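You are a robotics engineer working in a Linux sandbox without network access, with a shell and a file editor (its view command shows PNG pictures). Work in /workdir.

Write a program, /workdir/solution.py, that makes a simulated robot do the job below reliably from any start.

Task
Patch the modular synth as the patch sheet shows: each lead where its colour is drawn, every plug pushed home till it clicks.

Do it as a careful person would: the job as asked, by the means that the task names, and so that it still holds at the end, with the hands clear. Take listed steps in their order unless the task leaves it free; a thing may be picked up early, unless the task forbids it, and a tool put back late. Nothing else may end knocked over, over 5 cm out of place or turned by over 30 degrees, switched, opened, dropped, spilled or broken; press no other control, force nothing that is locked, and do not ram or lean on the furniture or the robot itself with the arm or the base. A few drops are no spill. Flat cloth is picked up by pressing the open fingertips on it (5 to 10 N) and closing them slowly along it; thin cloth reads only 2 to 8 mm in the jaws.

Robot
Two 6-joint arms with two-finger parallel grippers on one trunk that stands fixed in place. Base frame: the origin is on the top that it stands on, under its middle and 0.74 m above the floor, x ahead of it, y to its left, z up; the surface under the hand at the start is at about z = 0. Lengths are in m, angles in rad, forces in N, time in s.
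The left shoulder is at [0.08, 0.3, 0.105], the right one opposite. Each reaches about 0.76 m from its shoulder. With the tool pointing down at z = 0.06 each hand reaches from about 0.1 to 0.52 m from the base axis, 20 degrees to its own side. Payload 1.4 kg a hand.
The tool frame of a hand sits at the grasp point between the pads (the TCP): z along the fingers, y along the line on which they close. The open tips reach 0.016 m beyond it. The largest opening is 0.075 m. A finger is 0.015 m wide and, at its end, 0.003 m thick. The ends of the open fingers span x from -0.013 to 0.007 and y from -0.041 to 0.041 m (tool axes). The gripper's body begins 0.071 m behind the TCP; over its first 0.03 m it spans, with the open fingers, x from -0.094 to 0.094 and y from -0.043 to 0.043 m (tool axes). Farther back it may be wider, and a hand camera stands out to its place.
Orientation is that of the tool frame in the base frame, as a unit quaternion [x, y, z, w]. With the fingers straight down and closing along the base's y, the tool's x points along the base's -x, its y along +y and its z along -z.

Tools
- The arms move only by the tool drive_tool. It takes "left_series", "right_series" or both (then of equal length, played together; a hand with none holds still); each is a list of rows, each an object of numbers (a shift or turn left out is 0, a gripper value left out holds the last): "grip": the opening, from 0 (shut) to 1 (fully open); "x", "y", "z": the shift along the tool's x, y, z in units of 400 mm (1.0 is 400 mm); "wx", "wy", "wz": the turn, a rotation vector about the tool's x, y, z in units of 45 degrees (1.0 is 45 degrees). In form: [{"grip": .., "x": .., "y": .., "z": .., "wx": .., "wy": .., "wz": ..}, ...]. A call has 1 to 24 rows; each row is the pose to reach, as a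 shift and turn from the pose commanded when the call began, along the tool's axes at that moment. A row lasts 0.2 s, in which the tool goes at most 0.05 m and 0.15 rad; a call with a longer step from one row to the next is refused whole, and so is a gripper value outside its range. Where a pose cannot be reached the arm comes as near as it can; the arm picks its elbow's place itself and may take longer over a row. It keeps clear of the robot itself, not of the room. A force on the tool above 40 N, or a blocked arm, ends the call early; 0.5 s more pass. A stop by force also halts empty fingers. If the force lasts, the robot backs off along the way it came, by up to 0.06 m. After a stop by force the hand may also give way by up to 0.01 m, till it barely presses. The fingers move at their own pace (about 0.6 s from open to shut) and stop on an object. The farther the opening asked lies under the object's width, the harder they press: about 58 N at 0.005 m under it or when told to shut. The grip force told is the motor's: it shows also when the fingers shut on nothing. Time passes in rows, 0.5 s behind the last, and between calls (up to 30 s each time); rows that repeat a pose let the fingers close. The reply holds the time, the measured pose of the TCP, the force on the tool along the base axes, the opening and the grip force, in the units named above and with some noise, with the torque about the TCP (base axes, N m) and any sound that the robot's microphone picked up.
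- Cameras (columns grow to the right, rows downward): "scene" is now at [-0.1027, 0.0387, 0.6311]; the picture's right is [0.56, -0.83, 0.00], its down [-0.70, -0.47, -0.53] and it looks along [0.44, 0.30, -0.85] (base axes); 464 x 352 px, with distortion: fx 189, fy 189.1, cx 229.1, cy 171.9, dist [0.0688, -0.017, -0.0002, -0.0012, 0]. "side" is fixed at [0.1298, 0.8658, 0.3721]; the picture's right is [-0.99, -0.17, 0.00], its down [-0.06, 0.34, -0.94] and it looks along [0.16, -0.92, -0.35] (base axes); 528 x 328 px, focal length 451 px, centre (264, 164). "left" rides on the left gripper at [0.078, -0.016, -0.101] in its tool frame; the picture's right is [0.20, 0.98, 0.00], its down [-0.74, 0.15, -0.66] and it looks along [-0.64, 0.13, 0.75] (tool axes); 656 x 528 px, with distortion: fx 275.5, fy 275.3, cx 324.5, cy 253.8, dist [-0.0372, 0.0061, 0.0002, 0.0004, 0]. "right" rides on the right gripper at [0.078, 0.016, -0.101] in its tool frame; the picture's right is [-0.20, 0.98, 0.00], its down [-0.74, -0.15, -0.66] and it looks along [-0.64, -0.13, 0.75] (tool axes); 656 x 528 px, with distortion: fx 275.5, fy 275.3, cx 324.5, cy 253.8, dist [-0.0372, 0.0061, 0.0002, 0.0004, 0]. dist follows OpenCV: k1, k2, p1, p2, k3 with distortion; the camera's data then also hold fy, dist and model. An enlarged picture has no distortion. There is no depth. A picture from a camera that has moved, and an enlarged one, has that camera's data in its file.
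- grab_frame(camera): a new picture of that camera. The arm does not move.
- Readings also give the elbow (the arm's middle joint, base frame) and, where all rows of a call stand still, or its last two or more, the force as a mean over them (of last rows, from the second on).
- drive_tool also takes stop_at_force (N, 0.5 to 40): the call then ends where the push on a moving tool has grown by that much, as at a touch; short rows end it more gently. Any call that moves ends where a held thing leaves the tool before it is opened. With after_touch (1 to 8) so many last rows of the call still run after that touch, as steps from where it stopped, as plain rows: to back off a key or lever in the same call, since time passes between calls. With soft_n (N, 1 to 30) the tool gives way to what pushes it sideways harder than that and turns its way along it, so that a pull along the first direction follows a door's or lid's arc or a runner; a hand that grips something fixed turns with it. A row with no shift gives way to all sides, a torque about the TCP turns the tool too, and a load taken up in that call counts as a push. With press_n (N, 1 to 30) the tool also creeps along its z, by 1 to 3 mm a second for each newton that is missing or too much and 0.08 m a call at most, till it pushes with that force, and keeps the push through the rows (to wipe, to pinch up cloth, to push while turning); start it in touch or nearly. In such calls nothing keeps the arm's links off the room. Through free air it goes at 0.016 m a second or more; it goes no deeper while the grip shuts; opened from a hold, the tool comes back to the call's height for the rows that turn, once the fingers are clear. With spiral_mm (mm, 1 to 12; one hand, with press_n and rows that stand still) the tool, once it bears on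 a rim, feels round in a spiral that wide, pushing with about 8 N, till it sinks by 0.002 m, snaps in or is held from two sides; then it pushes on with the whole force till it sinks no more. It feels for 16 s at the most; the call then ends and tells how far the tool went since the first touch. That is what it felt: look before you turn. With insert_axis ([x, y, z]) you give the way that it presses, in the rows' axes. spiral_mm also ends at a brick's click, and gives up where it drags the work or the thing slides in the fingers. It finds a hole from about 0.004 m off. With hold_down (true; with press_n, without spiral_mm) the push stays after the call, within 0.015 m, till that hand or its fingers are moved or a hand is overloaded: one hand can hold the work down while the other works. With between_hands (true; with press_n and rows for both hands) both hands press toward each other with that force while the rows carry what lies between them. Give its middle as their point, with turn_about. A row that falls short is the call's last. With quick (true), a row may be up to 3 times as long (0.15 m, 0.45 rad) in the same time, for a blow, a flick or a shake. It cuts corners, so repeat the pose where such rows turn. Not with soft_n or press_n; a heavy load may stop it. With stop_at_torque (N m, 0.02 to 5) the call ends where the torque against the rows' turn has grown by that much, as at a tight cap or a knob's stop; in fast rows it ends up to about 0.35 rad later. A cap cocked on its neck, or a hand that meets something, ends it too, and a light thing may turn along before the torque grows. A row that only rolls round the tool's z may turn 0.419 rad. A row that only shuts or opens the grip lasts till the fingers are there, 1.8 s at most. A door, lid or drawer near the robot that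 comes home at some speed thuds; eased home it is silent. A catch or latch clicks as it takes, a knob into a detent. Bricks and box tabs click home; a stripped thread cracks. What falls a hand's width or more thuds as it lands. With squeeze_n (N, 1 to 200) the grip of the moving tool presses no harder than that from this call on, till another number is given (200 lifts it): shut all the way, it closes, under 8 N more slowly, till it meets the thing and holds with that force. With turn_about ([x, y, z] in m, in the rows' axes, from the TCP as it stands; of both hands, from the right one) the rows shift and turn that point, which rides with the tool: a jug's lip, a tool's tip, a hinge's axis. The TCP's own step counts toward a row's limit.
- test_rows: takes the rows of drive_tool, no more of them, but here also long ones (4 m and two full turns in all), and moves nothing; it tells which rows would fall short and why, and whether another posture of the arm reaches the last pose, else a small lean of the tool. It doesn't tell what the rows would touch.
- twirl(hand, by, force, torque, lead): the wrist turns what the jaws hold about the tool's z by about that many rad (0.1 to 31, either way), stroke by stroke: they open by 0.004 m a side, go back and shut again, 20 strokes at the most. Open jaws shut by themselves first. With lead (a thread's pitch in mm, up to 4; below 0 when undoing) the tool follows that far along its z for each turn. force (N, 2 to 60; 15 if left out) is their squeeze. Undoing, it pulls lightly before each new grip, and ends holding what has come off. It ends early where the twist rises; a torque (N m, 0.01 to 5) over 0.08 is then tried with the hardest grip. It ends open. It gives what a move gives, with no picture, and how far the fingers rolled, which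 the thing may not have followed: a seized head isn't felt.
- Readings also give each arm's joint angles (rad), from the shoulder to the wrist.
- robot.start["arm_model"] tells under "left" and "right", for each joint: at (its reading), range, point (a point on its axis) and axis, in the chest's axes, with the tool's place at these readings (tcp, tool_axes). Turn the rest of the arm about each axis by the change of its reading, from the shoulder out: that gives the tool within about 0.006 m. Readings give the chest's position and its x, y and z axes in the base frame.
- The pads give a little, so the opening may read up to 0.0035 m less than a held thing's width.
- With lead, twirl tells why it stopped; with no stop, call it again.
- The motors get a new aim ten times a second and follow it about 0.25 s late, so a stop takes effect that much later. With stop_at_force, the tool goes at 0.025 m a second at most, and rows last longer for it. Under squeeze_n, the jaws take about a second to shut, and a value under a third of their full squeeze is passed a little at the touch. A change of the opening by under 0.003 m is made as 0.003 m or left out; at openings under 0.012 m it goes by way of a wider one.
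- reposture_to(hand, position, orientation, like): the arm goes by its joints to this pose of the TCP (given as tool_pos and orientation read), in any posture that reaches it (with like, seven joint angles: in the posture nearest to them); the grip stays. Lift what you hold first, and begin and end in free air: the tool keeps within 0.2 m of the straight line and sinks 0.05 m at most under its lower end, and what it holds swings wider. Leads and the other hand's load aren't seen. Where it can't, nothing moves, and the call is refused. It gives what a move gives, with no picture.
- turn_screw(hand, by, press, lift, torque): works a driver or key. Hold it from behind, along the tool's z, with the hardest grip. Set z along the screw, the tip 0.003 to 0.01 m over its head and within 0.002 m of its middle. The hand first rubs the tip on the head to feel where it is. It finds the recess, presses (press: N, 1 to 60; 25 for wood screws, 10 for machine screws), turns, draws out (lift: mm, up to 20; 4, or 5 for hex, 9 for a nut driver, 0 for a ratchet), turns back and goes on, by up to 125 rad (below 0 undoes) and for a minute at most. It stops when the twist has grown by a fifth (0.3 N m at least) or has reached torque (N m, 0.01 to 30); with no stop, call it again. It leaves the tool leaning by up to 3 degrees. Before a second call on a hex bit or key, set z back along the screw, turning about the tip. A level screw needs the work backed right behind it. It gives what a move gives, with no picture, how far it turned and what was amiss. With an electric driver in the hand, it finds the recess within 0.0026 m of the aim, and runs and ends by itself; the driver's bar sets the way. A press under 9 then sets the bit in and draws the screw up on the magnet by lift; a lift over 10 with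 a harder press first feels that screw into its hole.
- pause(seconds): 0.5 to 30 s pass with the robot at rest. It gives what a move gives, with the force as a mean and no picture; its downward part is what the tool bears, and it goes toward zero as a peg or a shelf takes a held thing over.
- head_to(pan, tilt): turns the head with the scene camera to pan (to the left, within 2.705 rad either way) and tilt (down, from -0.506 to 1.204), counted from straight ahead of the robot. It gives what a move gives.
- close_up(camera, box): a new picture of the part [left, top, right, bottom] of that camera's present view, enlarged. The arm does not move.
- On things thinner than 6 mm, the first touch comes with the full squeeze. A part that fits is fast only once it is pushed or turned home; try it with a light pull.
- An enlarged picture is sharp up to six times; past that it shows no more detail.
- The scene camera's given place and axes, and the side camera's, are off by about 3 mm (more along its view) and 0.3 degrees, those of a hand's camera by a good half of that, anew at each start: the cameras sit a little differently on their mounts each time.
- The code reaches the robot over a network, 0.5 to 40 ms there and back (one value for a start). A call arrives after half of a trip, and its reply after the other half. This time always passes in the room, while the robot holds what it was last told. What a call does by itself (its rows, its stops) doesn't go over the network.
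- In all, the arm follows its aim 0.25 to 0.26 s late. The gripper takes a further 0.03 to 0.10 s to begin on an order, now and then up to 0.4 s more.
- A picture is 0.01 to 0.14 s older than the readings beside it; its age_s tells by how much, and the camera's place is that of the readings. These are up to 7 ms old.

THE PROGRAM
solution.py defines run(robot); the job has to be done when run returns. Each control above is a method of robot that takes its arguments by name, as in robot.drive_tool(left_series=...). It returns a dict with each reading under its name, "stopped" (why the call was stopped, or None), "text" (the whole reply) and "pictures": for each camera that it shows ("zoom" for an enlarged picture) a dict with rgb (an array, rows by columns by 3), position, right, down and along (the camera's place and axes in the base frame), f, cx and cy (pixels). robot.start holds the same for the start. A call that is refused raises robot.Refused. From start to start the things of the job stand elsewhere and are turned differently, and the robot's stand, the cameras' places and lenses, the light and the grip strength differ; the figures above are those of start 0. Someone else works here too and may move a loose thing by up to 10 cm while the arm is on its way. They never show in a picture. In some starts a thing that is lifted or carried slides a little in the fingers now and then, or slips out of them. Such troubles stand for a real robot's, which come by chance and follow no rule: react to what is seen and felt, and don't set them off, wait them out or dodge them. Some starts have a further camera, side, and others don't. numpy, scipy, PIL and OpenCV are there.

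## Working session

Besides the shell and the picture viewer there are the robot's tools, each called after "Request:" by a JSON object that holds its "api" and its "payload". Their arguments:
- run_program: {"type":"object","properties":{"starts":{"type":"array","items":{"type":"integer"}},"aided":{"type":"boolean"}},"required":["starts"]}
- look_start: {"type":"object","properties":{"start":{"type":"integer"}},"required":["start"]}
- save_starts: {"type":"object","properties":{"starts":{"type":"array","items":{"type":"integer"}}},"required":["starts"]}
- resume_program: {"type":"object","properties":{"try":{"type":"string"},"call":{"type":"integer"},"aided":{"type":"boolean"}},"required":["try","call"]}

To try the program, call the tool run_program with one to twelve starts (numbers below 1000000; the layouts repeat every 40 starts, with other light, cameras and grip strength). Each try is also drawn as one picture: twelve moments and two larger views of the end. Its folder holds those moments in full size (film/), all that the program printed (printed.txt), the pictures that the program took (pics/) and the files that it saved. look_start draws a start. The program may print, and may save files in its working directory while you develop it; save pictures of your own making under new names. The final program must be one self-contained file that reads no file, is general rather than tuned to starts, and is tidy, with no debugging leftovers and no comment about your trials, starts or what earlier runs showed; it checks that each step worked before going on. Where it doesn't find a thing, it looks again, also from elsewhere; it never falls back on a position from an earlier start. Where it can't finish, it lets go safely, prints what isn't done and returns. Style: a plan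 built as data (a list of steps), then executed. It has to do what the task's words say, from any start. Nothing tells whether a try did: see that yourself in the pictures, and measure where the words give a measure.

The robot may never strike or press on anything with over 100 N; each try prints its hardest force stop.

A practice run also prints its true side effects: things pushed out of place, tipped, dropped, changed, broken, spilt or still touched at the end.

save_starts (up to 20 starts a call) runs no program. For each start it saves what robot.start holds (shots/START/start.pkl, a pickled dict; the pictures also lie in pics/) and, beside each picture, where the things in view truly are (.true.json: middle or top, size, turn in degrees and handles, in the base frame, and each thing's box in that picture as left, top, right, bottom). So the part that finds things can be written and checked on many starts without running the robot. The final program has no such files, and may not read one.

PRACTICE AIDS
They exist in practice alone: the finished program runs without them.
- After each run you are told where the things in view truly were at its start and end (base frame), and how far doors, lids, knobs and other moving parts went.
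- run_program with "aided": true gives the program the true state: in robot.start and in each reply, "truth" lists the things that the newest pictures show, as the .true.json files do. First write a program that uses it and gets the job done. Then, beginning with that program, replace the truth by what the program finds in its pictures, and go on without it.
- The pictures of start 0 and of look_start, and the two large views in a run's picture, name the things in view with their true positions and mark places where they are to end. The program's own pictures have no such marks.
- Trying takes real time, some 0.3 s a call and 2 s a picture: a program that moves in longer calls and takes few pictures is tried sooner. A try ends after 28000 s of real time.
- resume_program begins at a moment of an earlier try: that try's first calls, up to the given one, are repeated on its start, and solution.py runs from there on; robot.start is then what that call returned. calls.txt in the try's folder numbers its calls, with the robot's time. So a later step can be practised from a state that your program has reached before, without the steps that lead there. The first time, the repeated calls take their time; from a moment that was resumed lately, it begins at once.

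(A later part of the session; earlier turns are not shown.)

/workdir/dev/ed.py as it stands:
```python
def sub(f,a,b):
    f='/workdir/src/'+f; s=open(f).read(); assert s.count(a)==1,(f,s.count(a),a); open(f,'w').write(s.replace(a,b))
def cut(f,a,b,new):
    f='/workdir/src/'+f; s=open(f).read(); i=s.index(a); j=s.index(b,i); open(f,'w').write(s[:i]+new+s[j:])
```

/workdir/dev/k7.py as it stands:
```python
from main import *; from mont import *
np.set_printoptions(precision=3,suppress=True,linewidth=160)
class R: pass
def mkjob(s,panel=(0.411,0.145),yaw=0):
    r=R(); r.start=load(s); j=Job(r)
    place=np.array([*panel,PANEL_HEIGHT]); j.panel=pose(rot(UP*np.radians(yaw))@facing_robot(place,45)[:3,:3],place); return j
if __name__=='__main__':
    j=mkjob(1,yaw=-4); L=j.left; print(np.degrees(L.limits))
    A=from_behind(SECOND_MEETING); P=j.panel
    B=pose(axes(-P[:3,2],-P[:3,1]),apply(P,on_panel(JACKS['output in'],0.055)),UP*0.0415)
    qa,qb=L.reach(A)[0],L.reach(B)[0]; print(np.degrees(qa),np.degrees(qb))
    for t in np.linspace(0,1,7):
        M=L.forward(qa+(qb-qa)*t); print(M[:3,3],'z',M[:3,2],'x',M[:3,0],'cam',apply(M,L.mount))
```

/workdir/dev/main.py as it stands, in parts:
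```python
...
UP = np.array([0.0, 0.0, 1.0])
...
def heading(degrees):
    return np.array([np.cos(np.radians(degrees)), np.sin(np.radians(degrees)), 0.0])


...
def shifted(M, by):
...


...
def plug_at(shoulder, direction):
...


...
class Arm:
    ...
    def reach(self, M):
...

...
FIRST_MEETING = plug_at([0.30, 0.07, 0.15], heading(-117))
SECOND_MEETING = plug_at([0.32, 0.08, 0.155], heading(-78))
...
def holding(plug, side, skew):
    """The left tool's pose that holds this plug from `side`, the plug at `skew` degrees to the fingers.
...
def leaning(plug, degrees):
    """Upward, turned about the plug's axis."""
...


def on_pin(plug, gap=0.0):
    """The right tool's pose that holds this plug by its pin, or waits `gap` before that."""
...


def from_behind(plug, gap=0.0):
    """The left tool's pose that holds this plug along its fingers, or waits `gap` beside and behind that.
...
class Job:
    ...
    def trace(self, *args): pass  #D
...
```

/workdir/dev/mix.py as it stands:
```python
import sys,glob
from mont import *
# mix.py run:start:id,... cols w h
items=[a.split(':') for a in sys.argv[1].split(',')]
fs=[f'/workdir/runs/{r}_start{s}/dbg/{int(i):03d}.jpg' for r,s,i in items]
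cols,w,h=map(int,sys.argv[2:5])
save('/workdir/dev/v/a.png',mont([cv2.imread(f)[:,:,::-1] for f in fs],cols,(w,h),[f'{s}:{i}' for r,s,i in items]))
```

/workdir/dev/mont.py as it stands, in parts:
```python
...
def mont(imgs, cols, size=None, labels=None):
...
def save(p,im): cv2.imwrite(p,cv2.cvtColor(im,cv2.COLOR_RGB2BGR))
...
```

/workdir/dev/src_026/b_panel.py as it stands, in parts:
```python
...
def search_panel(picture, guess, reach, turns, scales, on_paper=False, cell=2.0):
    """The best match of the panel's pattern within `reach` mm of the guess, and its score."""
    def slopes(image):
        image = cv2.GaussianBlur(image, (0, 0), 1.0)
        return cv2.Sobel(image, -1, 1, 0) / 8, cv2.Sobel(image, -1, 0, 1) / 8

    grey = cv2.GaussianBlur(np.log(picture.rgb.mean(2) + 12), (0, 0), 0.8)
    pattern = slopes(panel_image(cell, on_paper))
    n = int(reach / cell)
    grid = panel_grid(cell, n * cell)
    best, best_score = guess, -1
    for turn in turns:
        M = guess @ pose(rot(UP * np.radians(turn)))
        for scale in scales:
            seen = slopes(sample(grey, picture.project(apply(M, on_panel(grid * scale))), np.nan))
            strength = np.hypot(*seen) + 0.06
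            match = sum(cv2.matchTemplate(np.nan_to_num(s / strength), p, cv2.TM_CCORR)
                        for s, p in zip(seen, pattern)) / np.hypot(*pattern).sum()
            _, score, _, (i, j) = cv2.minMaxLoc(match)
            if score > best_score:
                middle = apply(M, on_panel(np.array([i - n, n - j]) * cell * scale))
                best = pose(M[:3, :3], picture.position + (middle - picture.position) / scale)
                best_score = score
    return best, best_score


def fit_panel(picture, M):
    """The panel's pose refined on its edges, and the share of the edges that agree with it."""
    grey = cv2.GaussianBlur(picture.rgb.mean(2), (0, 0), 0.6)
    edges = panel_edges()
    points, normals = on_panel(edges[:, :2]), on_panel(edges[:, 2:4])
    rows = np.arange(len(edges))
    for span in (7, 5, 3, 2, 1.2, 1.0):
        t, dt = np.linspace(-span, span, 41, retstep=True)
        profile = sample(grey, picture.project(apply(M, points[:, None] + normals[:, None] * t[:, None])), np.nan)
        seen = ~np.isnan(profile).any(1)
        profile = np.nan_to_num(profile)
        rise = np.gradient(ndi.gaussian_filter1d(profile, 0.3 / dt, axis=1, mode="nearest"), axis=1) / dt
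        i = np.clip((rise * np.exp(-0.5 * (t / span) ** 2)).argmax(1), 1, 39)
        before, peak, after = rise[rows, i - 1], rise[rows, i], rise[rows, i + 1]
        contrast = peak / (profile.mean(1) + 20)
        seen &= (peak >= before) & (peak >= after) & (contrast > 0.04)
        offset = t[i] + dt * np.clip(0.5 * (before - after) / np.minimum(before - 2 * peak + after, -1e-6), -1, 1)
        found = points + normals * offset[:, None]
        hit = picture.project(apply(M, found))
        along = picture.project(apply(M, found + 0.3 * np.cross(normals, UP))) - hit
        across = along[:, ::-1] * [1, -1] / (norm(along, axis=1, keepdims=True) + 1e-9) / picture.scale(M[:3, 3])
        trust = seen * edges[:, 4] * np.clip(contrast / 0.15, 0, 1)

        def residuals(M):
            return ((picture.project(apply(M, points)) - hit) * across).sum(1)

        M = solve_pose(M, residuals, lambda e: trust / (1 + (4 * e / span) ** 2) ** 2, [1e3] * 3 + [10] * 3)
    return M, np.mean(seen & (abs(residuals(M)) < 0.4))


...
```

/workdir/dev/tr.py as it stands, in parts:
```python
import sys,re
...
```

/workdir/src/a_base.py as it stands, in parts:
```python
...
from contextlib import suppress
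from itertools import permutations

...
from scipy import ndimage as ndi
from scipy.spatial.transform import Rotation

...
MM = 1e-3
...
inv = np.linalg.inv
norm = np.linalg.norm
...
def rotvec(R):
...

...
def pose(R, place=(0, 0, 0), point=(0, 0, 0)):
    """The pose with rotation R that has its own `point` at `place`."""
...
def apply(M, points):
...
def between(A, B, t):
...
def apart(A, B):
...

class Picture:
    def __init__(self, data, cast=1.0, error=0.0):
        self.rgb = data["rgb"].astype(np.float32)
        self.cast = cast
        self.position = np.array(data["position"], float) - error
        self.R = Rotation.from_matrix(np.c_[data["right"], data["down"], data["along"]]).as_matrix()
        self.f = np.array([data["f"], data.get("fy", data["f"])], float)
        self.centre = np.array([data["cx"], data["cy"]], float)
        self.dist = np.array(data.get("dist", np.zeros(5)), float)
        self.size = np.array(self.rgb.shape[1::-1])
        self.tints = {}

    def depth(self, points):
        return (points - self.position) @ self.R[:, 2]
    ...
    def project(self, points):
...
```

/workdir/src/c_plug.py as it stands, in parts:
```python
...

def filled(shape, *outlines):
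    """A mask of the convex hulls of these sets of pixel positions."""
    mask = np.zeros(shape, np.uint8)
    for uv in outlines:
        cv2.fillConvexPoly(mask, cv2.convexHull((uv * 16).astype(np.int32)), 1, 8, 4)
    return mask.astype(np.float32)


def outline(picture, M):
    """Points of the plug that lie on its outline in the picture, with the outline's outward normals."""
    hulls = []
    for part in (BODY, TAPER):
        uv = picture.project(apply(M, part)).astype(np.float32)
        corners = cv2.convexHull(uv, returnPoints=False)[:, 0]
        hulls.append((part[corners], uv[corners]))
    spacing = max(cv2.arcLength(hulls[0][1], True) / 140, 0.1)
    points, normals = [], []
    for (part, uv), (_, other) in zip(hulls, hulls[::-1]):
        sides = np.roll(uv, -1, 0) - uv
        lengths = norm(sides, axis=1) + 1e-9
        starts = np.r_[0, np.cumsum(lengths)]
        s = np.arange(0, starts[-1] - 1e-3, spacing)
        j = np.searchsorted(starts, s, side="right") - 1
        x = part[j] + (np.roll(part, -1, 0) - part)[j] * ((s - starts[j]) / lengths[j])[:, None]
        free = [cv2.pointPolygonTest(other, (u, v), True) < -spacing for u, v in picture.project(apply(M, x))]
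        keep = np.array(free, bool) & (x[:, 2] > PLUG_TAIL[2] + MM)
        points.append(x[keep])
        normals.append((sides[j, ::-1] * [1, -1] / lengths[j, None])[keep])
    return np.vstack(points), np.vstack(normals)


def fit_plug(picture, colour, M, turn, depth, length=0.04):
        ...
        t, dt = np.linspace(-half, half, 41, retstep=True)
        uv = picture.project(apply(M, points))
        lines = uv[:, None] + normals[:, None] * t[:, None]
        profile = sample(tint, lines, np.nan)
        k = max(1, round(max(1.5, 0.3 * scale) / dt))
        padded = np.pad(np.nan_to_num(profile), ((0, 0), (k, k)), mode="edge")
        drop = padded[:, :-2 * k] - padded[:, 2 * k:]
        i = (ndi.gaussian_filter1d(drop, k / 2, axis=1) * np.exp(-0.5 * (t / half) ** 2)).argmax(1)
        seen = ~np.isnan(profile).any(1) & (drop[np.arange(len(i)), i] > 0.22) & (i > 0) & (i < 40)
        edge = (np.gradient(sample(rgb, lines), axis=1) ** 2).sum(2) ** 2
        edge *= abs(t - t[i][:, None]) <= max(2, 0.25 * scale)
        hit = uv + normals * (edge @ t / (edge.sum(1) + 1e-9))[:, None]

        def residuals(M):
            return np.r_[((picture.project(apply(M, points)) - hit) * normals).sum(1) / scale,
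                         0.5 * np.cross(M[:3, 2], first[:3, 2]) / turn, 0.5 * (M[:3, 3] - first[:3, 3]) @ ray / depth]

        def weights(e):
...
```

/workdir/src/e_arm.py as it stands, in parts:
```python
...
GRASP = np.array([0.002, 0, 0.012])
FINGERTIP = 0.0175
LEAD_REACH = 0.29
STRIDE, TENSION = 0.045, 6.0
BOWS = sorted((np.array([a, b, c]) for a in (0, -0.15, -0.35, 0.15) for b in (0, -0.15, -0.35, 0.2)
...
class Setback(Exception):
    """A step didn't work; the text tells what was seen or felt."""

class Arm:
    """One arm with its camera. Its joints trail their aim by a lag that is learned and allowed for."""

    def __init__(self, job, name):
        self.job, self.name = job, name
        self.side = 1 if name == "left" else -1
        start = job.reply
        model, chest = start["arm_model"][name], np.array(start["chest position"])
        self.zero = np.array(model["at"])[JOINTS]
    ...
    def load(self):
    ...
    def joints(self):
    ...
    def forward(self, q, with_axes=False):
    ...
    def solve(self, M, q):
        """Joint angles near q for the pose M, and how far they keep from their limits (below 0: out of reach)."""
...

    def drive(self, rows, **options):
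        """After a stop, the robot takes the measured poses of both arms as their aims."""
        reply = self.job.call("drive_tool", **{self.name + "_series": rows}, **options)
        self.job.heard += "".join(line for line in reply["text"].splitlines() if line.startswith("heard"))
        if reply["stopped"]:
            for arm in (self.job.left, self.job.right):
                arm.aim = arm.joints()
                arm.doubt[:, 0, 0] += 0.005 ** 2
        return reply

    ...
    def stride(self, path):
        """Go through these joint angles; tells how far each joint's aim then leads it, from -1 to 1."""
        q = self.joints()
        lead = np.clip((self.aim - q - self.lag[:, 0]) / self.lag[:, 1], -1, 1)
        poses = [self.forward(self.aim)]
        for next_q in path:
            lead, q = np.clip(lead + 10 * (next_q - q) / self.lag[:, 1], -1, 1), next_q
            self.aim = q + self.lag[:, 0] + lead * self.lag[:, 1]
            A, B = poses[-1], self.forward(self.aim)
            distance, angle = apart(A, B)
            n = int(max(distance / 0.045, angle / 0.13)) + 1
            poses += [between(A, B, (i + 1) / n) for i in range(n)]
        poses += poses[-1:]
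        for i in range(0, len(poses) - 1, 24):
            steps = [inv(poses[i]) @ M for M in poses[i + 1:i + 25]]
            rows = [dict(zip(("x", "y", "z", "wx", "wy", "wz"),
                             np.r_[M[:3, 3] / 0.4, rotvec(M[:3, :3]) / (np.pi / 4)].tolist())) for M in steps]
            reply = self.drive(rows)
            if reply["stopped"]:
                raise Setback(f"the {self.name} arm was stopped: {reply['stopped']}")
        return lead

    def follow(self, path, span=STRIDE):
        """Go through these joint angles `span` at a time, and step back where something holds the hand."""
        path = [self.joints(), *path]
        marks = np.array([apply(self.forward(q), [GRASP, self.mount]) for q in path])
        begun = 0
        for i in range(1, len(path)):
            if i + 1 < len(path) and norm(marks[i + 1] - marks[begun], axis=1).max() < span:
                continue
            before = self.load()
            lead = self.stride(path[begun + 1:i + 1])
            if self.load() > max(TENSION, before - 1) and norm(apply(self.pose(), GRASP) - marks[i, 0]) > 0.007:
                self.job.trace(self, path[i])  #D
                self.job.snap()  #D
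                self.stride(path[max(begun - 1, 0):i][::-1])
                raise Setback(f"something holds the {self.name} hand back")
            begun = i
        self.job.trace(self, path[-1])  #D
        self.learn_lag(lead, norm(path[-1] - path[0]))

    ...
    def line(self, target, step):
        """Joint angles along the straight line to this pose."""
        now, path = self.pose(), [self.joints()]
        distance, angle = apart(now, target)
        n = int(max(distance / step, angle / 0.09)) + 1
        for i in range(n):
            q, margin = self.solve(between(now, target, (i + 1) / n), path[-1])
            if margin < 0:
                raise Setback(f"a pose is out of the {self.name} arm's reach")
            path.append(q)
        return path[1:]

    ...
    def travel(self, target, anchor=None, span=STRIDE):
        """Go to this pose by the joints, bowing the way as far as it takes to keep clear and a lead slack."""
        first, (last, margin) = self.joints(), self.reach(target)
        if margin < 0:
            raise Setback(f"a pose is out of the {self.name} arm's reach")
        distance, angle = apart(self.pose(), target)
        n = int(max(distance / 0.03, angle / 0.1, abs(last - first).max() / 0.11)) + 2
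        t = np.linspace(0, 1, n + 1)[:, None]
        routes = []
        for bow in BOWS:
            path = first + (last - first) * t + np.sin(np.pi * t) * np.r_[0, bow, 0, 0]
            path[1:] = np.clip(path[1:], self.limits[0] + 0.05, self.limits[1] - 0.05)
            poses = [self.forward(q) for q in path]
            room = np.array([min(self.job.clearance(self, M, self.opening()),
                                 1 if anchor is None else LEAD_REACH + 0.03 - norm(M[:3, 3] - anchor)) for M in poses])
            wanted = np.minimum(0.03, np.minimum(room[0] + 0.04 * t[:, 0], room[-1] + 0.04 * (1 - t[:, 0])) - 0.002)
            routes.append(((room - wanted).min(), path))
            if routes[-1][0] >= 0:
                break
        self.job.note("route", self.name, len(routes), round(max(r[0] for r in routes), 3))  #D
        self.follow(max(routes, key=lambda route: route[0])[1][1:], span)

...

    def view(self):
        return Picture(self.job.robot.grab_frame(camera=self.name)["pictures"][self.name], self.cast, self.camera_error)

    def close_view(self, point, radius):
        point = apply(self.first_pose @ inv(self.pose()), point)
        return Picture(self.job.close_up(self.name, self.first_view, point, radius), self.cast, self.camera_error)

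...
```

```bash
cd /workdir/dev; python3 tr.py 027_start1 785 808 175; echo; python3 tr.py 027_start2 912 928 175; echo; python3 tr.py 027_start5 675 703 175
```

```text
[785] left [.3 .205 .207] err [-.9,115.0,49.1] F [-1.0,.3,1.2] w .0103
[786] grip right .018 .0179
[786] route right 1 .06
[787] right [.273 .129 .19] err [-1.0,.6,-9.4] F [-.9,-.5,2.4] w .0179
[788] <154> watch right .73 .85 [-.9 -3.3 5.] [-.031 .016 -.024] in tool [-12.5 9.6 66.8]
[789] right [.287 .152 .205] err [.4,.1,1.3] F [-.9,-2.8,-.3] w .0179
[790] <155> watch right .71 .83 [1.173 -1.085 -.965] [-.028 .014 -.017] in tool [.9 -2.6 39.8]
[791] right [.299 .167 .203] err [1.5,-1.1,-.2] F [-1.1,-2.6,-.3] w .0179
[792] <156> watch right .72 .84 [.179 .352 -.214] [-.029 .015 -.02] in tool [1.5 1.5 21.1]
[793] grip right 0 .002
[794] grip left .03 .0303
[796] left [.257 .282 .29] err [-11.2,48.7,42.8] F [1.3,-1.5,-1.2] w .0303
[804] right [.33 .061 .154] err [2.5,.3,1.8] F [-2.4,-.7,.2] w .002
[804] route left 1 .02
[807] left [.298 .146 .187] err [-43.5,4.6,1.3] F [-.6,-1.4,.8] w .0303
[808] <157> watch left .5 .99 [1.9 -2.5 4.4] [-14.8 -3.3 15.3] in tool [11.5 31. 69.4]
[808] SETBACK yellow oscillator pitch a pose is out of the left arms reach

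[919] left [.298 .202 .206] err [-4.8,108.0,48.4] F [-.2,-.2,.7] w .0102
[920] grip right .018 .0178
[920] route right 1 .082
[921] right [.264 .106 .21] err [-.3,-1.2,-3.6] F [-.3,.4,2.3] w .0178
[922] <163> watch right .62 .75 [-3.3 1.6 .8] [-.016 .008 -.016] in tool [-1.4 6.3 71.6]
[923] right [.273 .136 .217] err [-1.3,-.4,2.0] F [-.9,-2.6,.5] w .0178
[924] <164> watch right .62 .76 [-.36 -1.118 .909] [-.016 .008 -.014] in tool [.2 -1.8 4.2]
[925] right [.282 .154 .214] err [-1.3,.7,-2.0] F [-1.5,-2.8,.1] w .0178
[926] <165> watch right .64 .62 [-.152 .018 .079] [-.013 .007 -.013] in tool [-2.5 .6 2.4]
[927] grip right 0 .002
[928] grip left .03 .03
[928] SETBACK yellow oscillator pitch a pose is out of the left arms reach

[675] <135> watch right .63 .47 [-6.5 5.5 .3] [-.022 .011 -.016] in tool [-3.3 14.8 72.]
[676] right [.284 .019 .159] err [2.8,2.3,4.6] F [-1.4,-1.8,.8] w .018
[677] <136> watch right .66 .49 [3.9 -1.9 1.9] [-.022 .011 -.013] in tool [.1 -4.3 37.2]
[678] right [.294 .032 .157] err [-.1,.0,.9] F [-2.0,-.5,.8] w .018
[679] <137> watch right .61 .84 [-.6 -6.4 1.7] [-.034 .017 -.015] in tool [-2.2 -1.1 14.5]
[680] right [.293 .027 .158] err [-.4,1.2,.2] F [.6,2.4,-1.2] w .018
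[681] <138> watch right .63 .83 [.2 -2.1 -1.3] [-.037 .019 -.019] in tool [-.4 -2.6 17.8]
[682] right [.292 .023 .154] err [-1.7,-.6,-2.8] F [1.3,2.1,-.8] w .018
[683] <139> watch right .61 .59 [.298 .844 .896] [-.018 .009 -.012] in tool [-3.6 1.9 22.6]
[684] grip right 0 .0024
[685] grip left .03 .0304
[687] left [.309 .112 .194] err [12.3,-1.8,-6.8] F [-.6,-.7,-1.9] w .0304
[690] right [.321 .048 .167] err [-.8,-1.0,2.4] F [-2.4,-.9,.5] w .0024
[690] route left 1 .02
[692] left [.331 .125 .202] err [-25.3,-15.1,17.2] F [-.4,-.1,1.4] w .0304
[693] <140> watch left .8 .98 [-4.7 -5.1 -.2] [-1.4 -.3 3.] in tool [33.7 22.6 47.]
[694] left [.319 .106 .186] err [-1.9,-7.4,12.5] F [1.1,1.6,1.1] w .0304
[695] <141> watch left .74 .98 [.1 -2.9 -3.4] [-.159 -.035 .311] in tool [14.8 19.6 34.3]
[696] left [.315 .102 .178] err [-4.8,2.7,17.0] F [1.2,2.7,2.3] w .0304
[697] <142> watch left .65 .98 [-2.4 -3.4 -6.1] [-.43 -.088 1.191] in tool [14.4 18.8 33.2]
[698] left [.313 .097 .172] err [-3.5,2.0,16.6] F [.9,3.8,3.9] w .0304
[699] <143> watch left .65 1.0 [.1 -2. -5.1] [-3.3 -.8 4.4] in tool [12.3 18.7 31.4]
[700] left [.307 .093 .163] err [-8.3,.4,14.6] F [.0,3.9,4.3] w .0304
[701] <144> watch left .4 .49 [-.5 -4.1 -5.4] [-4. -1.4 1.2] in tool [8.1 19.6 32.7]
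[702] grip left 0 .0
[703] grip left .0304 .0296
[703] SETBACK yellow sequencer pitch a pose is out of the left arms reach
```

```bash
cd /workdir/dev; grep -n "snap" ../runs/027_start5/trace.txt | sed -n 1,40p | grep -v push | tail -12 | cut -c1-50; python3 mix.py 027:5:137,027:5:140,027:5:142,027:5:144,027:5:145,027:1:157 3 400 330
```

```text
494:[644] 719.5 <130> snap
544:[704] 788.6 <145> snap
572:[769] 857.2 <150> snap
588:[799] 888.3 <154> snap
590:[801] 889.8 <155> snap
605:[821] 912.6 <160> snap
623:[848] 941.7 <165> snap
625:[850] 942.9 <166> snap
642:[871] 966.6 <171> snap
658:[895] 994.7 <175> snap
660:[897] 996.1 <176> snap
677:[918] 1019.8 <181> snap
```

View /workdir/dev/v/a.png

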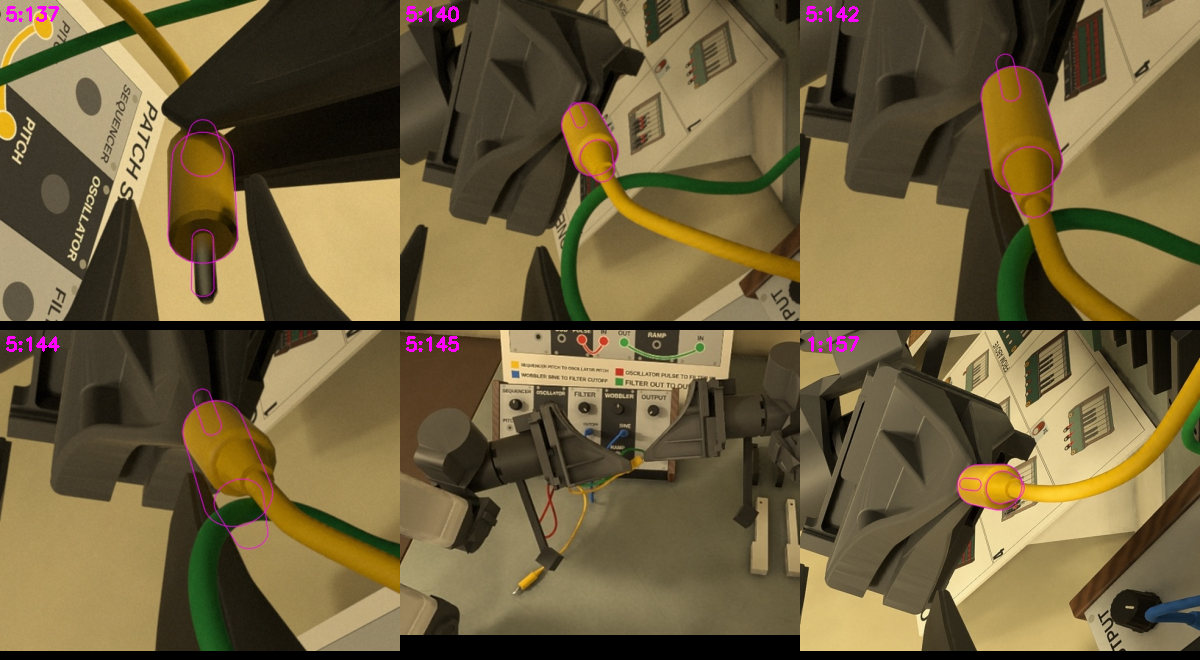

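```bash
cd /workdir/dev; cat > m1.py <<'E'
from k7 import *
j=mkjob(1,(0.43,0.16)); L,Rr=j.left,j.right
def mg(arm,M): return np.degrees(arm.reach(M)[1])
def first(P):
    l=[]
    for sk in (-51,-55,-65,62,80,90):
        M=holding(P,leaning(P,45),sk); l.append(min(mg(L,M),mg(L,shifted(M,M[:3,2]*-0.05+UP*0.015))))
    return min(l),min(mg(Rr,on_pin(P)),mg(Rr,on_pin(P,0.05)))
def second(P):
    return min(mg(L,from_behind(P)),mg(L,from_behind(P,0.045))),min(mg(Rr,on_pin(P)),mg(Rr,on_pin(P,0.03)))
for x,y,z in [(0.30,0.07,0.15),(0.32,0.08,0.155),(0.30,0.07,0.19),(0.28,0.07,0.19),(0.26,0.07,0.19),(0.28,0.03,0.19),(0.28,0.11,0.19),(0.28,0.15,0.19),(0.30,0.15,0.19),(0.28,0.07,0.21)]:
    a=[(az,*first(plug_at([x,y,z],heading(az)))) for az in range(-135,-100,5)]
    b=[(az,*second(plug_at([x,y,z],heading(az)))) for az in range(-100,-60,5)]
    print((x,y,z),'1st',np.round(sorted(a,key=lambda t:-min(t[1:]))[:2]).astype(int).tolist(),'2nd',np.round(sorted(b,key=lambda t:-min(t[1:]))[:2]).astype(int).tolist())
for P in (FIRST_MEETING,SECOND_MEETING):
    print(np.degrees(Rr.reach(on_pin(P))[0]))
for sk in (-55,80): print(np.degrees(L.reach(holding(FIRST_MEETING,leaning(FIRST_MEETING,45),sk))[0]))
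print(np.degrees(L.reach(from_behind(SECOND_MEETING))[0]))
E
python3 m1.py
```

```text
(0.3, 0.07, 0.15) 1st [[-115, 16, 14], [-120, 12, 12]] 2nd [[-75, 13, 10], [-80, 8, 16]]
(0.32, 0.08, 0.155) 1st [[-115, 16, 19], [-110, 13, 22]] 2nd [[-75, 10, 10], [-80, 6, 16]]
(0.3, 0.07, 0.19) 1st [[-115, 16, 20], [-120, 12, 18]] 2nd [[-75, 13, 10], [-80, 8, 16]]
(0.28, 0.07, 0.19) 1st [[-120, 14, 16], [-115, 12, 17]] 2nd [[-75, 13, 12], [-80, 8, 17]]
(0.26, 0.07, 0.19) 1st [[-120, 16, 14], [-115, 7, 15]] 2nd [[-75, 12, 13], [-70, 11, 8]]
(0.28, 0.03, 0.19) 1st [[-120, 13, 12], [-125, 19, 11]] 2nd [[-85, 12, 16], [-80, 17, 11]]
(0.28, 0.11, 0.19) 1st [[-110, 12, 24], [-115, 6, 23]] 2nd [[-70, 7, 12], [-65, 11, 7]]
(0.28, 0.15, 0.19) 1st [[-105, 6, 32], [-110, -7, 30]] 2nd [[-65, 0, 11], [-70, -3, 16]]
(0.3, 0.15, 0.19) 1st [[-105, 7, 35], [-110, -5, 33]] 2nd [[-65, 2, 10], [-70, -1, 15]]
(0.28, 0.07, 0.21) 1st [[-120, 14, 20], [-115, 12, 21]] 2nd [[-75, 13, 12], [-80, 8, 17]]
[ 45.972   0.179 151.707 -61.89   72.966  44.993]
[ 31.731  22.399 121.593 -53.997  19.725  44.994]
[ 30.927 -29.245 135.919  26.502  57.815 -86.72 ]
[ 28.679 -28.076 135.773  27.097  81.184  91.201]
[  5.179  -1.13  153.362 -62.242  17.171  55.004]
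```

```bash
cd /workdir/dev; python3 tr.py 027_start4 346 357 200; echo; python3 tr.py 027_start4 1055 1072 200; python3 mix.py 027:4:75,027:4:76,027:4:77 3 420 340
```

```text
[347] left [.32 .035 .105] err [-3.2,1.8,-6.8] F [.3,.9,-1.8] w .0104
[348] panel .29 .12 [.422 .143 .084] [-.735 .038 .677]
[348] <073> in hand .65 [-4.8 . 28.1] [.035 -. .999] tip [-7.1 -13.4 42.7]
[349] left [.346 .029 .107] err [3.2,.7,8.5] F [-.8,-.9,1.3] w .0104
[350] panel .35 .12 [.423 .145 .083] [-.732 .035 .68]
[350] <074> in hand .74 [-4.2 .7 28.4] [.035 -. .999] tip [1.5 8.7 26.7]
[351] left [.354 .028 .088] err [-.4,-2.0,-.7] F [-1.4,-.4,1.4] w .0104
[352] panel .33 .12 [.422 .145 .082] [-.733 .034 .679]
[352] <075> in hand .83 [-4.4 .7 28.3] [.035 -. .999] tip [2.3 -.1 7.7]
[353] left [.361 .03 .08] err [-3.9,1.1,1.9] F [-5.3,1.4,6.2] w .0104
[354] panel .31 .09 [.422 .146 .082] [-.732 .034 .68]
[354] <076> in hand .83 [-4.5 .8 28.2] [.035 -. .999] tip [-.4 -1. -2.5]
[355] push 22 stopped in row 10 [-1.2,.6,2.2] 
[356] panel .15 .02 [.411 .138 .085] [-.734 .023 .679]
[356] <077> lost
[356] SETBACK green output in the left hands camera doesnt make out the panel
[357] <078> snap

[1055] panel .35 .24 [.421 .149 .086] [-.736 -.015 .677]
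[1055] <214> in hand .89 [-.8 .7 28.8] [-.005 . 1.] tip [-.4 -.2 7.6]
[1056] left [.36 .158 .082] err [-6.6,-1.8,2.2] F [-11.4,2.2,12.1] w .01
[1057] panel .34 .23 [.421 .149 .085] [-.736 -.015 .677]
[1057] <215> in hand .7 [-.8 .7 28.8] [-.005 . 1.] tip [1.5 -1.2 .1]
[1058] left [.351 .157 .09] err [.5,-1.0,-.5] F [-.2,1.4,-2.4] w .01
[1059] left [.354 .158 .089] err [-.3,-.5,.8] F [-.3,-.2,1.0] w .01
[1060] panel .35 .23 [.421 .149 .086] [-.736 -.016 .677]
[1060] <216> in hand .93 [-.8 .9 28.9] [-.005 . 1.] tip [.6 -.9 8.4]
[1061] left [.36 .158 .083] err [-6.7,-2.7,2.5] F [-11.6,1.5,12.8] w .01
[1062] panel .34 .21 [.421 .149 .085] [-.736 -.015 .676]
[1062] <217> in hand .74 [-.7 1.1 29.] [-.005 . 1.] tip [1.6 -.8 -.1]
[1063] push 22 stopped in row 11 [-1.9,1.7,2.6] 
[1064] panel .26 .19 [.42 .15 .085] [-.736 -.019 .677]
[1064] <218> in hand .36 [-.7 1.1 29.] [-.005 . 1.] tip [18.6 -33.7 -26.8]
[1065] left [.295 .144 .105] err [2.4,1.7,-1.1] F [.9,.5,-1.0] w .0104 stops so far: 1,the hardest at 42 N
[1067] left [.354 .159 .086] err [.7,-.3,-1.8] F [-.3,-.5,1.7] w .0104 stops so far: 1,the hardest at 42 N
[1068] panel .34 .23 [.421 .149 .086] [-.736 -.017 .677]
[1068] <219> in hand .29 [-.7 1.1 29.] [-.005 . 1.] tip [-.6 -2.9 6.4]
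[1069] left [.366 .162 .078] err [-1.2,1.3,-2.4] F [.5,.0,.6] w .0104 stops so far: 1,the hardest at 42 N
[1070] panel .34 .22 [.421 .149 .086] [-.736 -.014 .677]
[1070] <220> in hand .24 [-.7 1.1 29.] [-.005 . 1.] tip [-3.4 -.6 -7.7]
[1071] push 22 stopped in row 7 [.1,-.6,1.2] 
[1072] panel .26 .23 [.42 .149 .086] [-.737 -.017 .675]
[1072] <221> in hand .46 [-.7 1.1 29.] [-.005 . 1.] tip [-3.2 -3.3 -28.4]
```

View /workdir/dev/v/a.png

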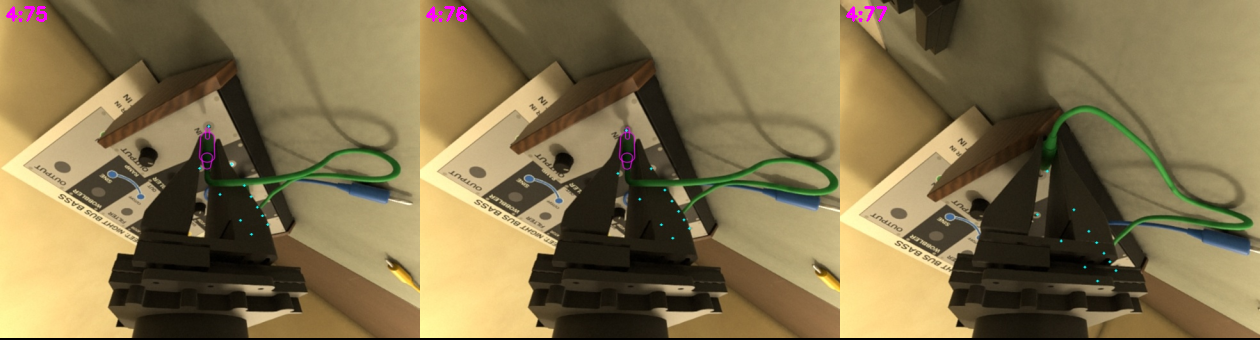

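```bash
cd /workdir/dev; cat > st4.py <<'E'
import re,sys,glob,numpy as np
rows=[]
for f in sorted(sum([glob.glob(f'/workdir/runs/{r}*/trace.txt') for r in sys.argv[1:]],[])):
    L=open(f).read().split('\n'); last=None
    for i,l in enumerate(L):
        m=re.search(r'tip \[(.*?)\]',l)
        if not m: continue
        t=np.array([float(x) for x in m[1].split()])
        mm=re.search(r'left \[.*?\] err \[(.*?)\] F \[(.*?)\]',L[i-2])
        if mm and t[2]<3.5 and last is not None and last[2]>3.5:
            F=np.array(eval('['+mm[2]+']')); e=np.array(eval('['+mm[1]+']')); n=np.array([-.707,0,.707])
            hx=float(re.search(r'in hand \S+ \[\s*(\S+)',l)[1])
            nxt=L[i+1]; o='HIT' if 'push' in nxt and 'snap' in nxt else 'bad' if 'push' in nxt else 'no'
            rows.append((o,*t,F@n,e@n,hx,*last[:2]))
        last=t
for r in sorted(rows,key=lambda r:(r[0],r[3])): print(r[0],'tip %5.1f %5.1f %5.1f  Fn %5.1f  err %5.1f  hx %4.1f  from %4.1f %4.1f'%r[1:])
E
python3 st4.py 027
```

```text
HIT tip  -0.1   0.2  -6.2  Fn   4.9  err   1.0  hx  0.1  from -0.4  2.1
HIT tip  -0.7   0.7  -5.3  Fn   4.2  err   2.0  hx -1.5  from -0.4 -0.7
HIT tip  -0.2   0.6  -5.1  Fn   4.0  err   1.5  hx  1.2  from  0.4  0.8
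HIT tip  -0.5   0.1  -5.1  Fn   6.8  err   1.8  hx -0.7  from  1.7  1.6
HIT tip  -0.6   0.4  -4.9  Fn   5.4  err   2.0  hx  1.0  from  1.5  1.5
HIT tip  -0.1   1.2  -4.8  Fn   4.0  err   2.3  hx -2.2  from  0.4  1.6
HIT tip  -0.7   0.5  -4.4  Fn   7.0  err   2.4  hx -0.5  from -0.9  0.7
HIT tip  -0.1   0.4  -4.2  Fn   5.5  err   1.9  hx  0.4  from -2.2  0.2
HIT tip  -0.1   0.3  -4.1  Fn   4.2  err   2.5  hx -1.7  from -0.9 -2.8
HIT tip  -0.6   0.8  -4.1  Fn   3.7  err   2.6  hx  3.7  from -1.2 -0.3
HIT tip  -0.5   0.6  -4.1  Fn   4.8  err   2.7  hx -0.5  from  0.8  1.0
HIT tip  -0.6   0.8  -4.1  Fn   5.9  err   2.1  hx  2.8  from -0.3 -2.2
HIT tip  -1.2   1.0  -4.0  Fn   4.7  err   2.9  hx  2.8  from  2.3  1.0
HIT tip  -0.4   0.2  -3.9  Fn   4.9  err   3.3  hx  0.5  from -0.2  1.1
HIT tip  -0.7   0.8  -3.9  Fn   3.8  err   3.0  hx  1.3  from -0.2 -0.2
HIT tip  -0.2   0.4  -3.8  Fn   3.7  err   2.9  hx -0.8  from -0.3 -0.3
HIT tip   0.9   0.5  -3.8  Fn   4.6  err   2.5  hx -1.9  from  0.8  2.5
HIT tip  -0.3   0.3  -3.6  Fn   4.7  err   1.9  hx -0.4  from -1.5  2.2
HIT tip  -0.1   0.3  -3.3  Fn   6.3  err   3.7  hx -0.4  from  0.1 -0.3
HIT tip  -0.6  -0.1  -3.3  Fn   4.7  err   3.0  hx -2.4  from -0.9  1.3
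HIT tip  -0.1   0.3  -2.9  Fn   5.4  err   3.5  hx  2.6  from  2.3  1.2
HIT tip  -0.4   0.1  -2.8  Fn   5.2  err   3.3  hx  1.1  from -1.2  2.6
HIT tip  -1.2   0.9  -2.7  Fn   4.2  err   4.5  hx -0.4  from -0.8  0.1
HIT tip  -0.1   0.5  -2.6  Fn   4.5  err   4.2  hx -0.8  from  1.5  2.1
HIT tip  -0.1   0.3  -2.5  Fn   4.7  err   3.8  hx  0.0  from -0.6 -2.2
HIT tip  -1.1   0.9  -2.3  Fn   4.2  err   3.6  hx  0.6  from -2.2 -1.2
bad tip  -3.4  -0.6  -7.7  Fn   0.1  err  -0.8  hx -0.7  from -0.6 -2.9
bad tip  -2.8   4.2  -7.5  Fn   1.1  err  -0.2  hx -0.7  from -1.2  1.3
bad tip  -1.9  -0.5  -6.4  Fn   0.9  err   0.4  hx -0.7  from  0.4 -2.8
bad tip  -2.6   0.5  -5.9  Fn   1.7  err   0.8  hx -0.7  from -0.3 -1.9
bad tip   0.3   3.2  -5.4  Fn   2.7  err   1.4  hx -0.7  from  0.7  2.1
bad tip  -0.4  -1.0  -2.5  Fn   8.1  err   4.1  hx -4.5  from  2.3 -0.1
bad tip   1.1  -1.2  -1.3  Fn  14.0  err   5.2  hx  0.5  from  1.4  0.3
bad tip   1.6   0.7  -0.8  Fn  10.7  err   4.7  hx  2.8  from  0.9  1.6
bad tip   1.6  -0.8  -0.1  Fn  17.3  err   6.5  hx -0.7  from  0.6 -0.9
no tip  -2.2   3.9  -5.1  Fn   0.4  err   1.7  hx -0.7  from  1.2 -2.1
no tip   0.1   3.0  -1.8  Fn   6.5  err   4.9  hx -1.3  from -0.8 -1.6
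no tip  -0.0  -2.3  -0.4  Fn  14.4  err   5.9  hx -0.4  from  2.0  0.5
no tip   0.8  -3.0  -0.3  Fn  17.3  err   6.3  hx  1.0  from  1.0 -1.8
no tip   1.7  -2.6  -0.3  Fn  15.1  err   5.2  hx  0.9  from  3.6 -1.0
no tip   0.6  -4.8  -0.1  Fn  11.8  err   5.5  hx  0.9  from  0.7 -0.3
no tip  -0.8  -2.1  -0.0  Fn   7.6  err   5.2  hx -0.2  from -0.9 -1.1
no tip  -1.0  -4.3  -0.0  Fn  12.9  err   5.7  hx  1.2  from  0.8 -0.2
no tip  -1.2  -3.9   0.1  Fn  13.4  err   6.2  hx  0.5  from -0.1 -0.9
no tip  -0.2  -3.1   0.1  Fn  11.7  err   5.8  hx  0.9  from -0.6 -0.8
no tip   1.5  -1.2   0.1  Fn  16.6  err   6.2  hx -0.8  from -0.4 -0.2
no tip  -1.5   3.4   0.1  Fn  14.4  err   7.0  hx  0.3  from -1.5  2.3
no tip  -1.3  -2.7   0.3  Fn  13.7  err   5.6  hx  0.3  from -2.1  0.1
no tip   2.1   1.0   0.3  Fn  11.7  err   6.4  hx -0.6  from -2.8  0.0
no tip   0.1  -3.5   0.3  Fn  12.1  err   7.3  hx  1.5  from -0.3 -2.1
no tip   3.5  -0.0   0.6  Fn   8.1  err   6.2  hx -0.1  from  0.5 -1.1
no tip   0.1  -4.1   1.1  Fn  17.9  err   7.4  hx -0.3  from -0.9 -2.7
no tip   0.5   3.8   1.3  Fn  16.2  err   7.8  hx -1.4  from -0.4  2.1
no tip  -1.4  -2.5   1.4  Fn  16.0  err   7.5  hx  0.4  from  0.2  0.4
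```

```bash
cd /workdir/dev; cp -r ../src src_027; cat > e1.py <<'E'
from ed import *
sub('a_base.py','from itertools import permutations','from itertools import islice, permutations')
sub('a_base.py','from scipy.spatial.transform','from scipy.optimize import least_squares\nfrom scipy.spatial.transform')
cut('c_plug.py','def filled(','def outline(','')
sub('a_base.py','class Picture:','''def filled(shape, *outlines):
    """A mask of the convex hulls of these sets of pixel positions."""
    mask = np.zeros(shape, np.uint8)
    for uv in outlines:
        cv2.fillConvexPoly(mask, cv2.convexHull((uv * 16).astype(np.int32)), 1, 8, 4)
    return mask.astype(np.float32)


class Picture:''')
sub('a_base.py','''        self.tints = {}

''','''        self.grey = self.rgb.mean(2)
        self.tints = {}

    def leave_out(self, points):
        """Mark the part of the picture that the thing with these corners hides."""
        self.grey[filled(self.grey.shape, self.project(points)) > 0] = np.nan

''')
sub('b_panel.py','np.log(picture.rgb.mean(2) + 12)','np.log(picture.grey + 12)')
sub('b_panel.py','cv2.GaussianBlur(picture.rgb.mean(2), (0, 0), 0.6)','cv2.GaussianBlur(picture.grey, (0, 0), 0.6)')
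sub('b_panel.py','''    n = int(reach / cell)
''','''    weight, n = np.hypot(*pattern), int(reach / cell)
''')
cut('b_panel.py','            match = sum(cv2.matchT','            _, score','''            match = sum(cv2.matchTemplate(np.nan_to_num(s / strength), p, cv2.TM_CCORR) for s, p in zip(seen, pattern))
            match /= cv2.matchTemplate(np.where(np.isnan(strength), 0.15, 1).astype(np.float32), weight, cv2.TM_CCORR)
''')
sub('b_panel.py','and the share of the edges that agree with it.','and the share of the edges in view that agree with it.')
sub('b_panel.py','''        seen = ~np.isnan(profile).any(1)
''','''        in_view = ~np.isnan(profile).any(1)
''')
sub('b_panel.py','seen &= (peak >= before)','seen = in_view & (peak >= before)')
sub('b_panel.py','np.mean(seen & (abs(residuals(M)) < 0.4))','np.sum(seen & (abs(residuals(M)) < 0.4)) / (in_view.sum() + 30)')

# arm
sub('e_arm.py','''    def drive(self, rows''','''    def nearest(self, M, q):
        """Joint angles well within their limits that keep the grasp point at its place in M and give up some turn."""
        def error(q):
            now = self.forward(q)
            return np.r_[apply(M, GRASP) - apply(now, GRASP), 0.03 * rotvec(M[:3, :3] @ now[:3, :3].T)] / MM

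        low, high = self.limits + [[SPARE], [-SPARE]]
        fit = least_squares(error, np.clip(q, low + 1e-4, high - 1e-4), bounds=(low, high), max_nfev=30)
        if norm(fit.fun) > 12:
            raise Setback(f"a pose is out of the {self.name} arm's reach")
        return fit.x

    def may_take(self, q):
        """Whether the robot's own check, which knows its body, lets the arm go to these joint angles."""
        path = np.linspace(self.joints(), q, 9)[1:]
        rows = as_rows(self.forward(self.aim), [self.forward(q) for q in path])
        with suppress(self.job.robot.Refused):
            return f"{len(rows)} (row" not in self.job.robot.test_rows(**{self.name + "_series": rows})["text"]
        return False

    def drive(self, rows''')
sub('e_arm.py','''class Arm:''','''def as_rows(origin, poses):
    steps = [inv(origin) @ M for M in poses]
    return [dict(zip(("x", "y", "z", "wx", "wy", "wz"), np.r_[M[:3, 3] / 0.4, rotvec(M[:3, :3]) / (np.pi / 4)].tolist()))
            for M in steps]


class Arm:''')
cut('e_arm.py','            steps = [inv(poses[i])','    def follow','''            reply = self.drive(as_rows(poses[i], poses[i + 1:i + 25]))
            if reply["stopped"]:
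                raise Setback(f"the {self.name} arm was stopped: {reply['stopped']}")
            if "out of reach" in reply["text"] and apart(self.pose(), poses[:i + 25][-1])[0] > 0.02:
                self.aim = self.joints() + self.lag[:, 0] + lead * self.lag[:, 1]
                return 0 * lead
        return lead

''')
sub('e_arm.py','''            q, margin = self.solve(between(now, target, (i + 1) / n), path[-1])
            if margin < 0:
                raise Setback(f"a pose is out of the {self.name} arm's reach")
            path.append(q)
''','''            M = between(now, target, (i + 1) / n)
            q, margin = self.solve(M, path[-1])
            path.append(q if margin > SPARE else self.nearest(M, path[-1]))
''')
sub('e_arm.py','self.limits[0] + 0.05, self.limits[1] - 0.05)','self.limits[0] + SPARE, self.limits[1] - SPARE)')
sub('e_arm.py','STRIDE, TENSION = 0.045, 6.0','SPARE = 0.07\nSTRIDE, TENSION = 0.045, 6.0')
cut('e_arm.py','    def view(self):','    def close_view','''    def view(self):
        picture = Picture(self.job.robot.grab_frame(camera=self.name)["pictures"][self.name], self.cast, self.camera_error)
        picture.leave_out(apply(self.pose(), SILHOUETTE))
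        return picture

''')
sub('e_arm.py','LEAD_REACH = 0.29','SILHOUETTE = np.array([(x, side * y, z) for side in (-1, 1) for x, y, z in ((0, 9, 17), (18, 38, -66), (18, 38, -95))]) * MM\nLEAD_REACH = 0.29')
E
python3 e1.py; python3 build.py; cat > p4.py <<'E'
from k7 import *
import glob,json,re,sys
from PIL import Image
def pic(f,cast,err=0.0):
    d=json.load(open(f[:-4]+'.json')); d['rgb']=np.array(Image.open(f))[...,:3]; return Picture(d,cast,err)
if __name__=='__main__':
    j=mkjob(2); L=j.left; ims=[]
    fs=sorted(glob.glob('/workdir/runs/027_start2/pics/*_left.png'))
    for f in fs[1::14][:4]:
        p=pic(f,L.cast,L.camera_error); tool=pose(p.R@L.first_view.R.T@L.first_pose[:3,:3],p.position,L.mount)
        p.leave_out(apply(tool,SILHOUETTE)); im=p.rgb.copy(); im[np.isnan(p.grey),0]+=90; ims.append(np.clip(im,0,255).astype(np.uint8))
    save('v/a.png',mont(ims[:2],2,(500,400),['','']))
E
python3 p4.py
```

```text
(no output)
```

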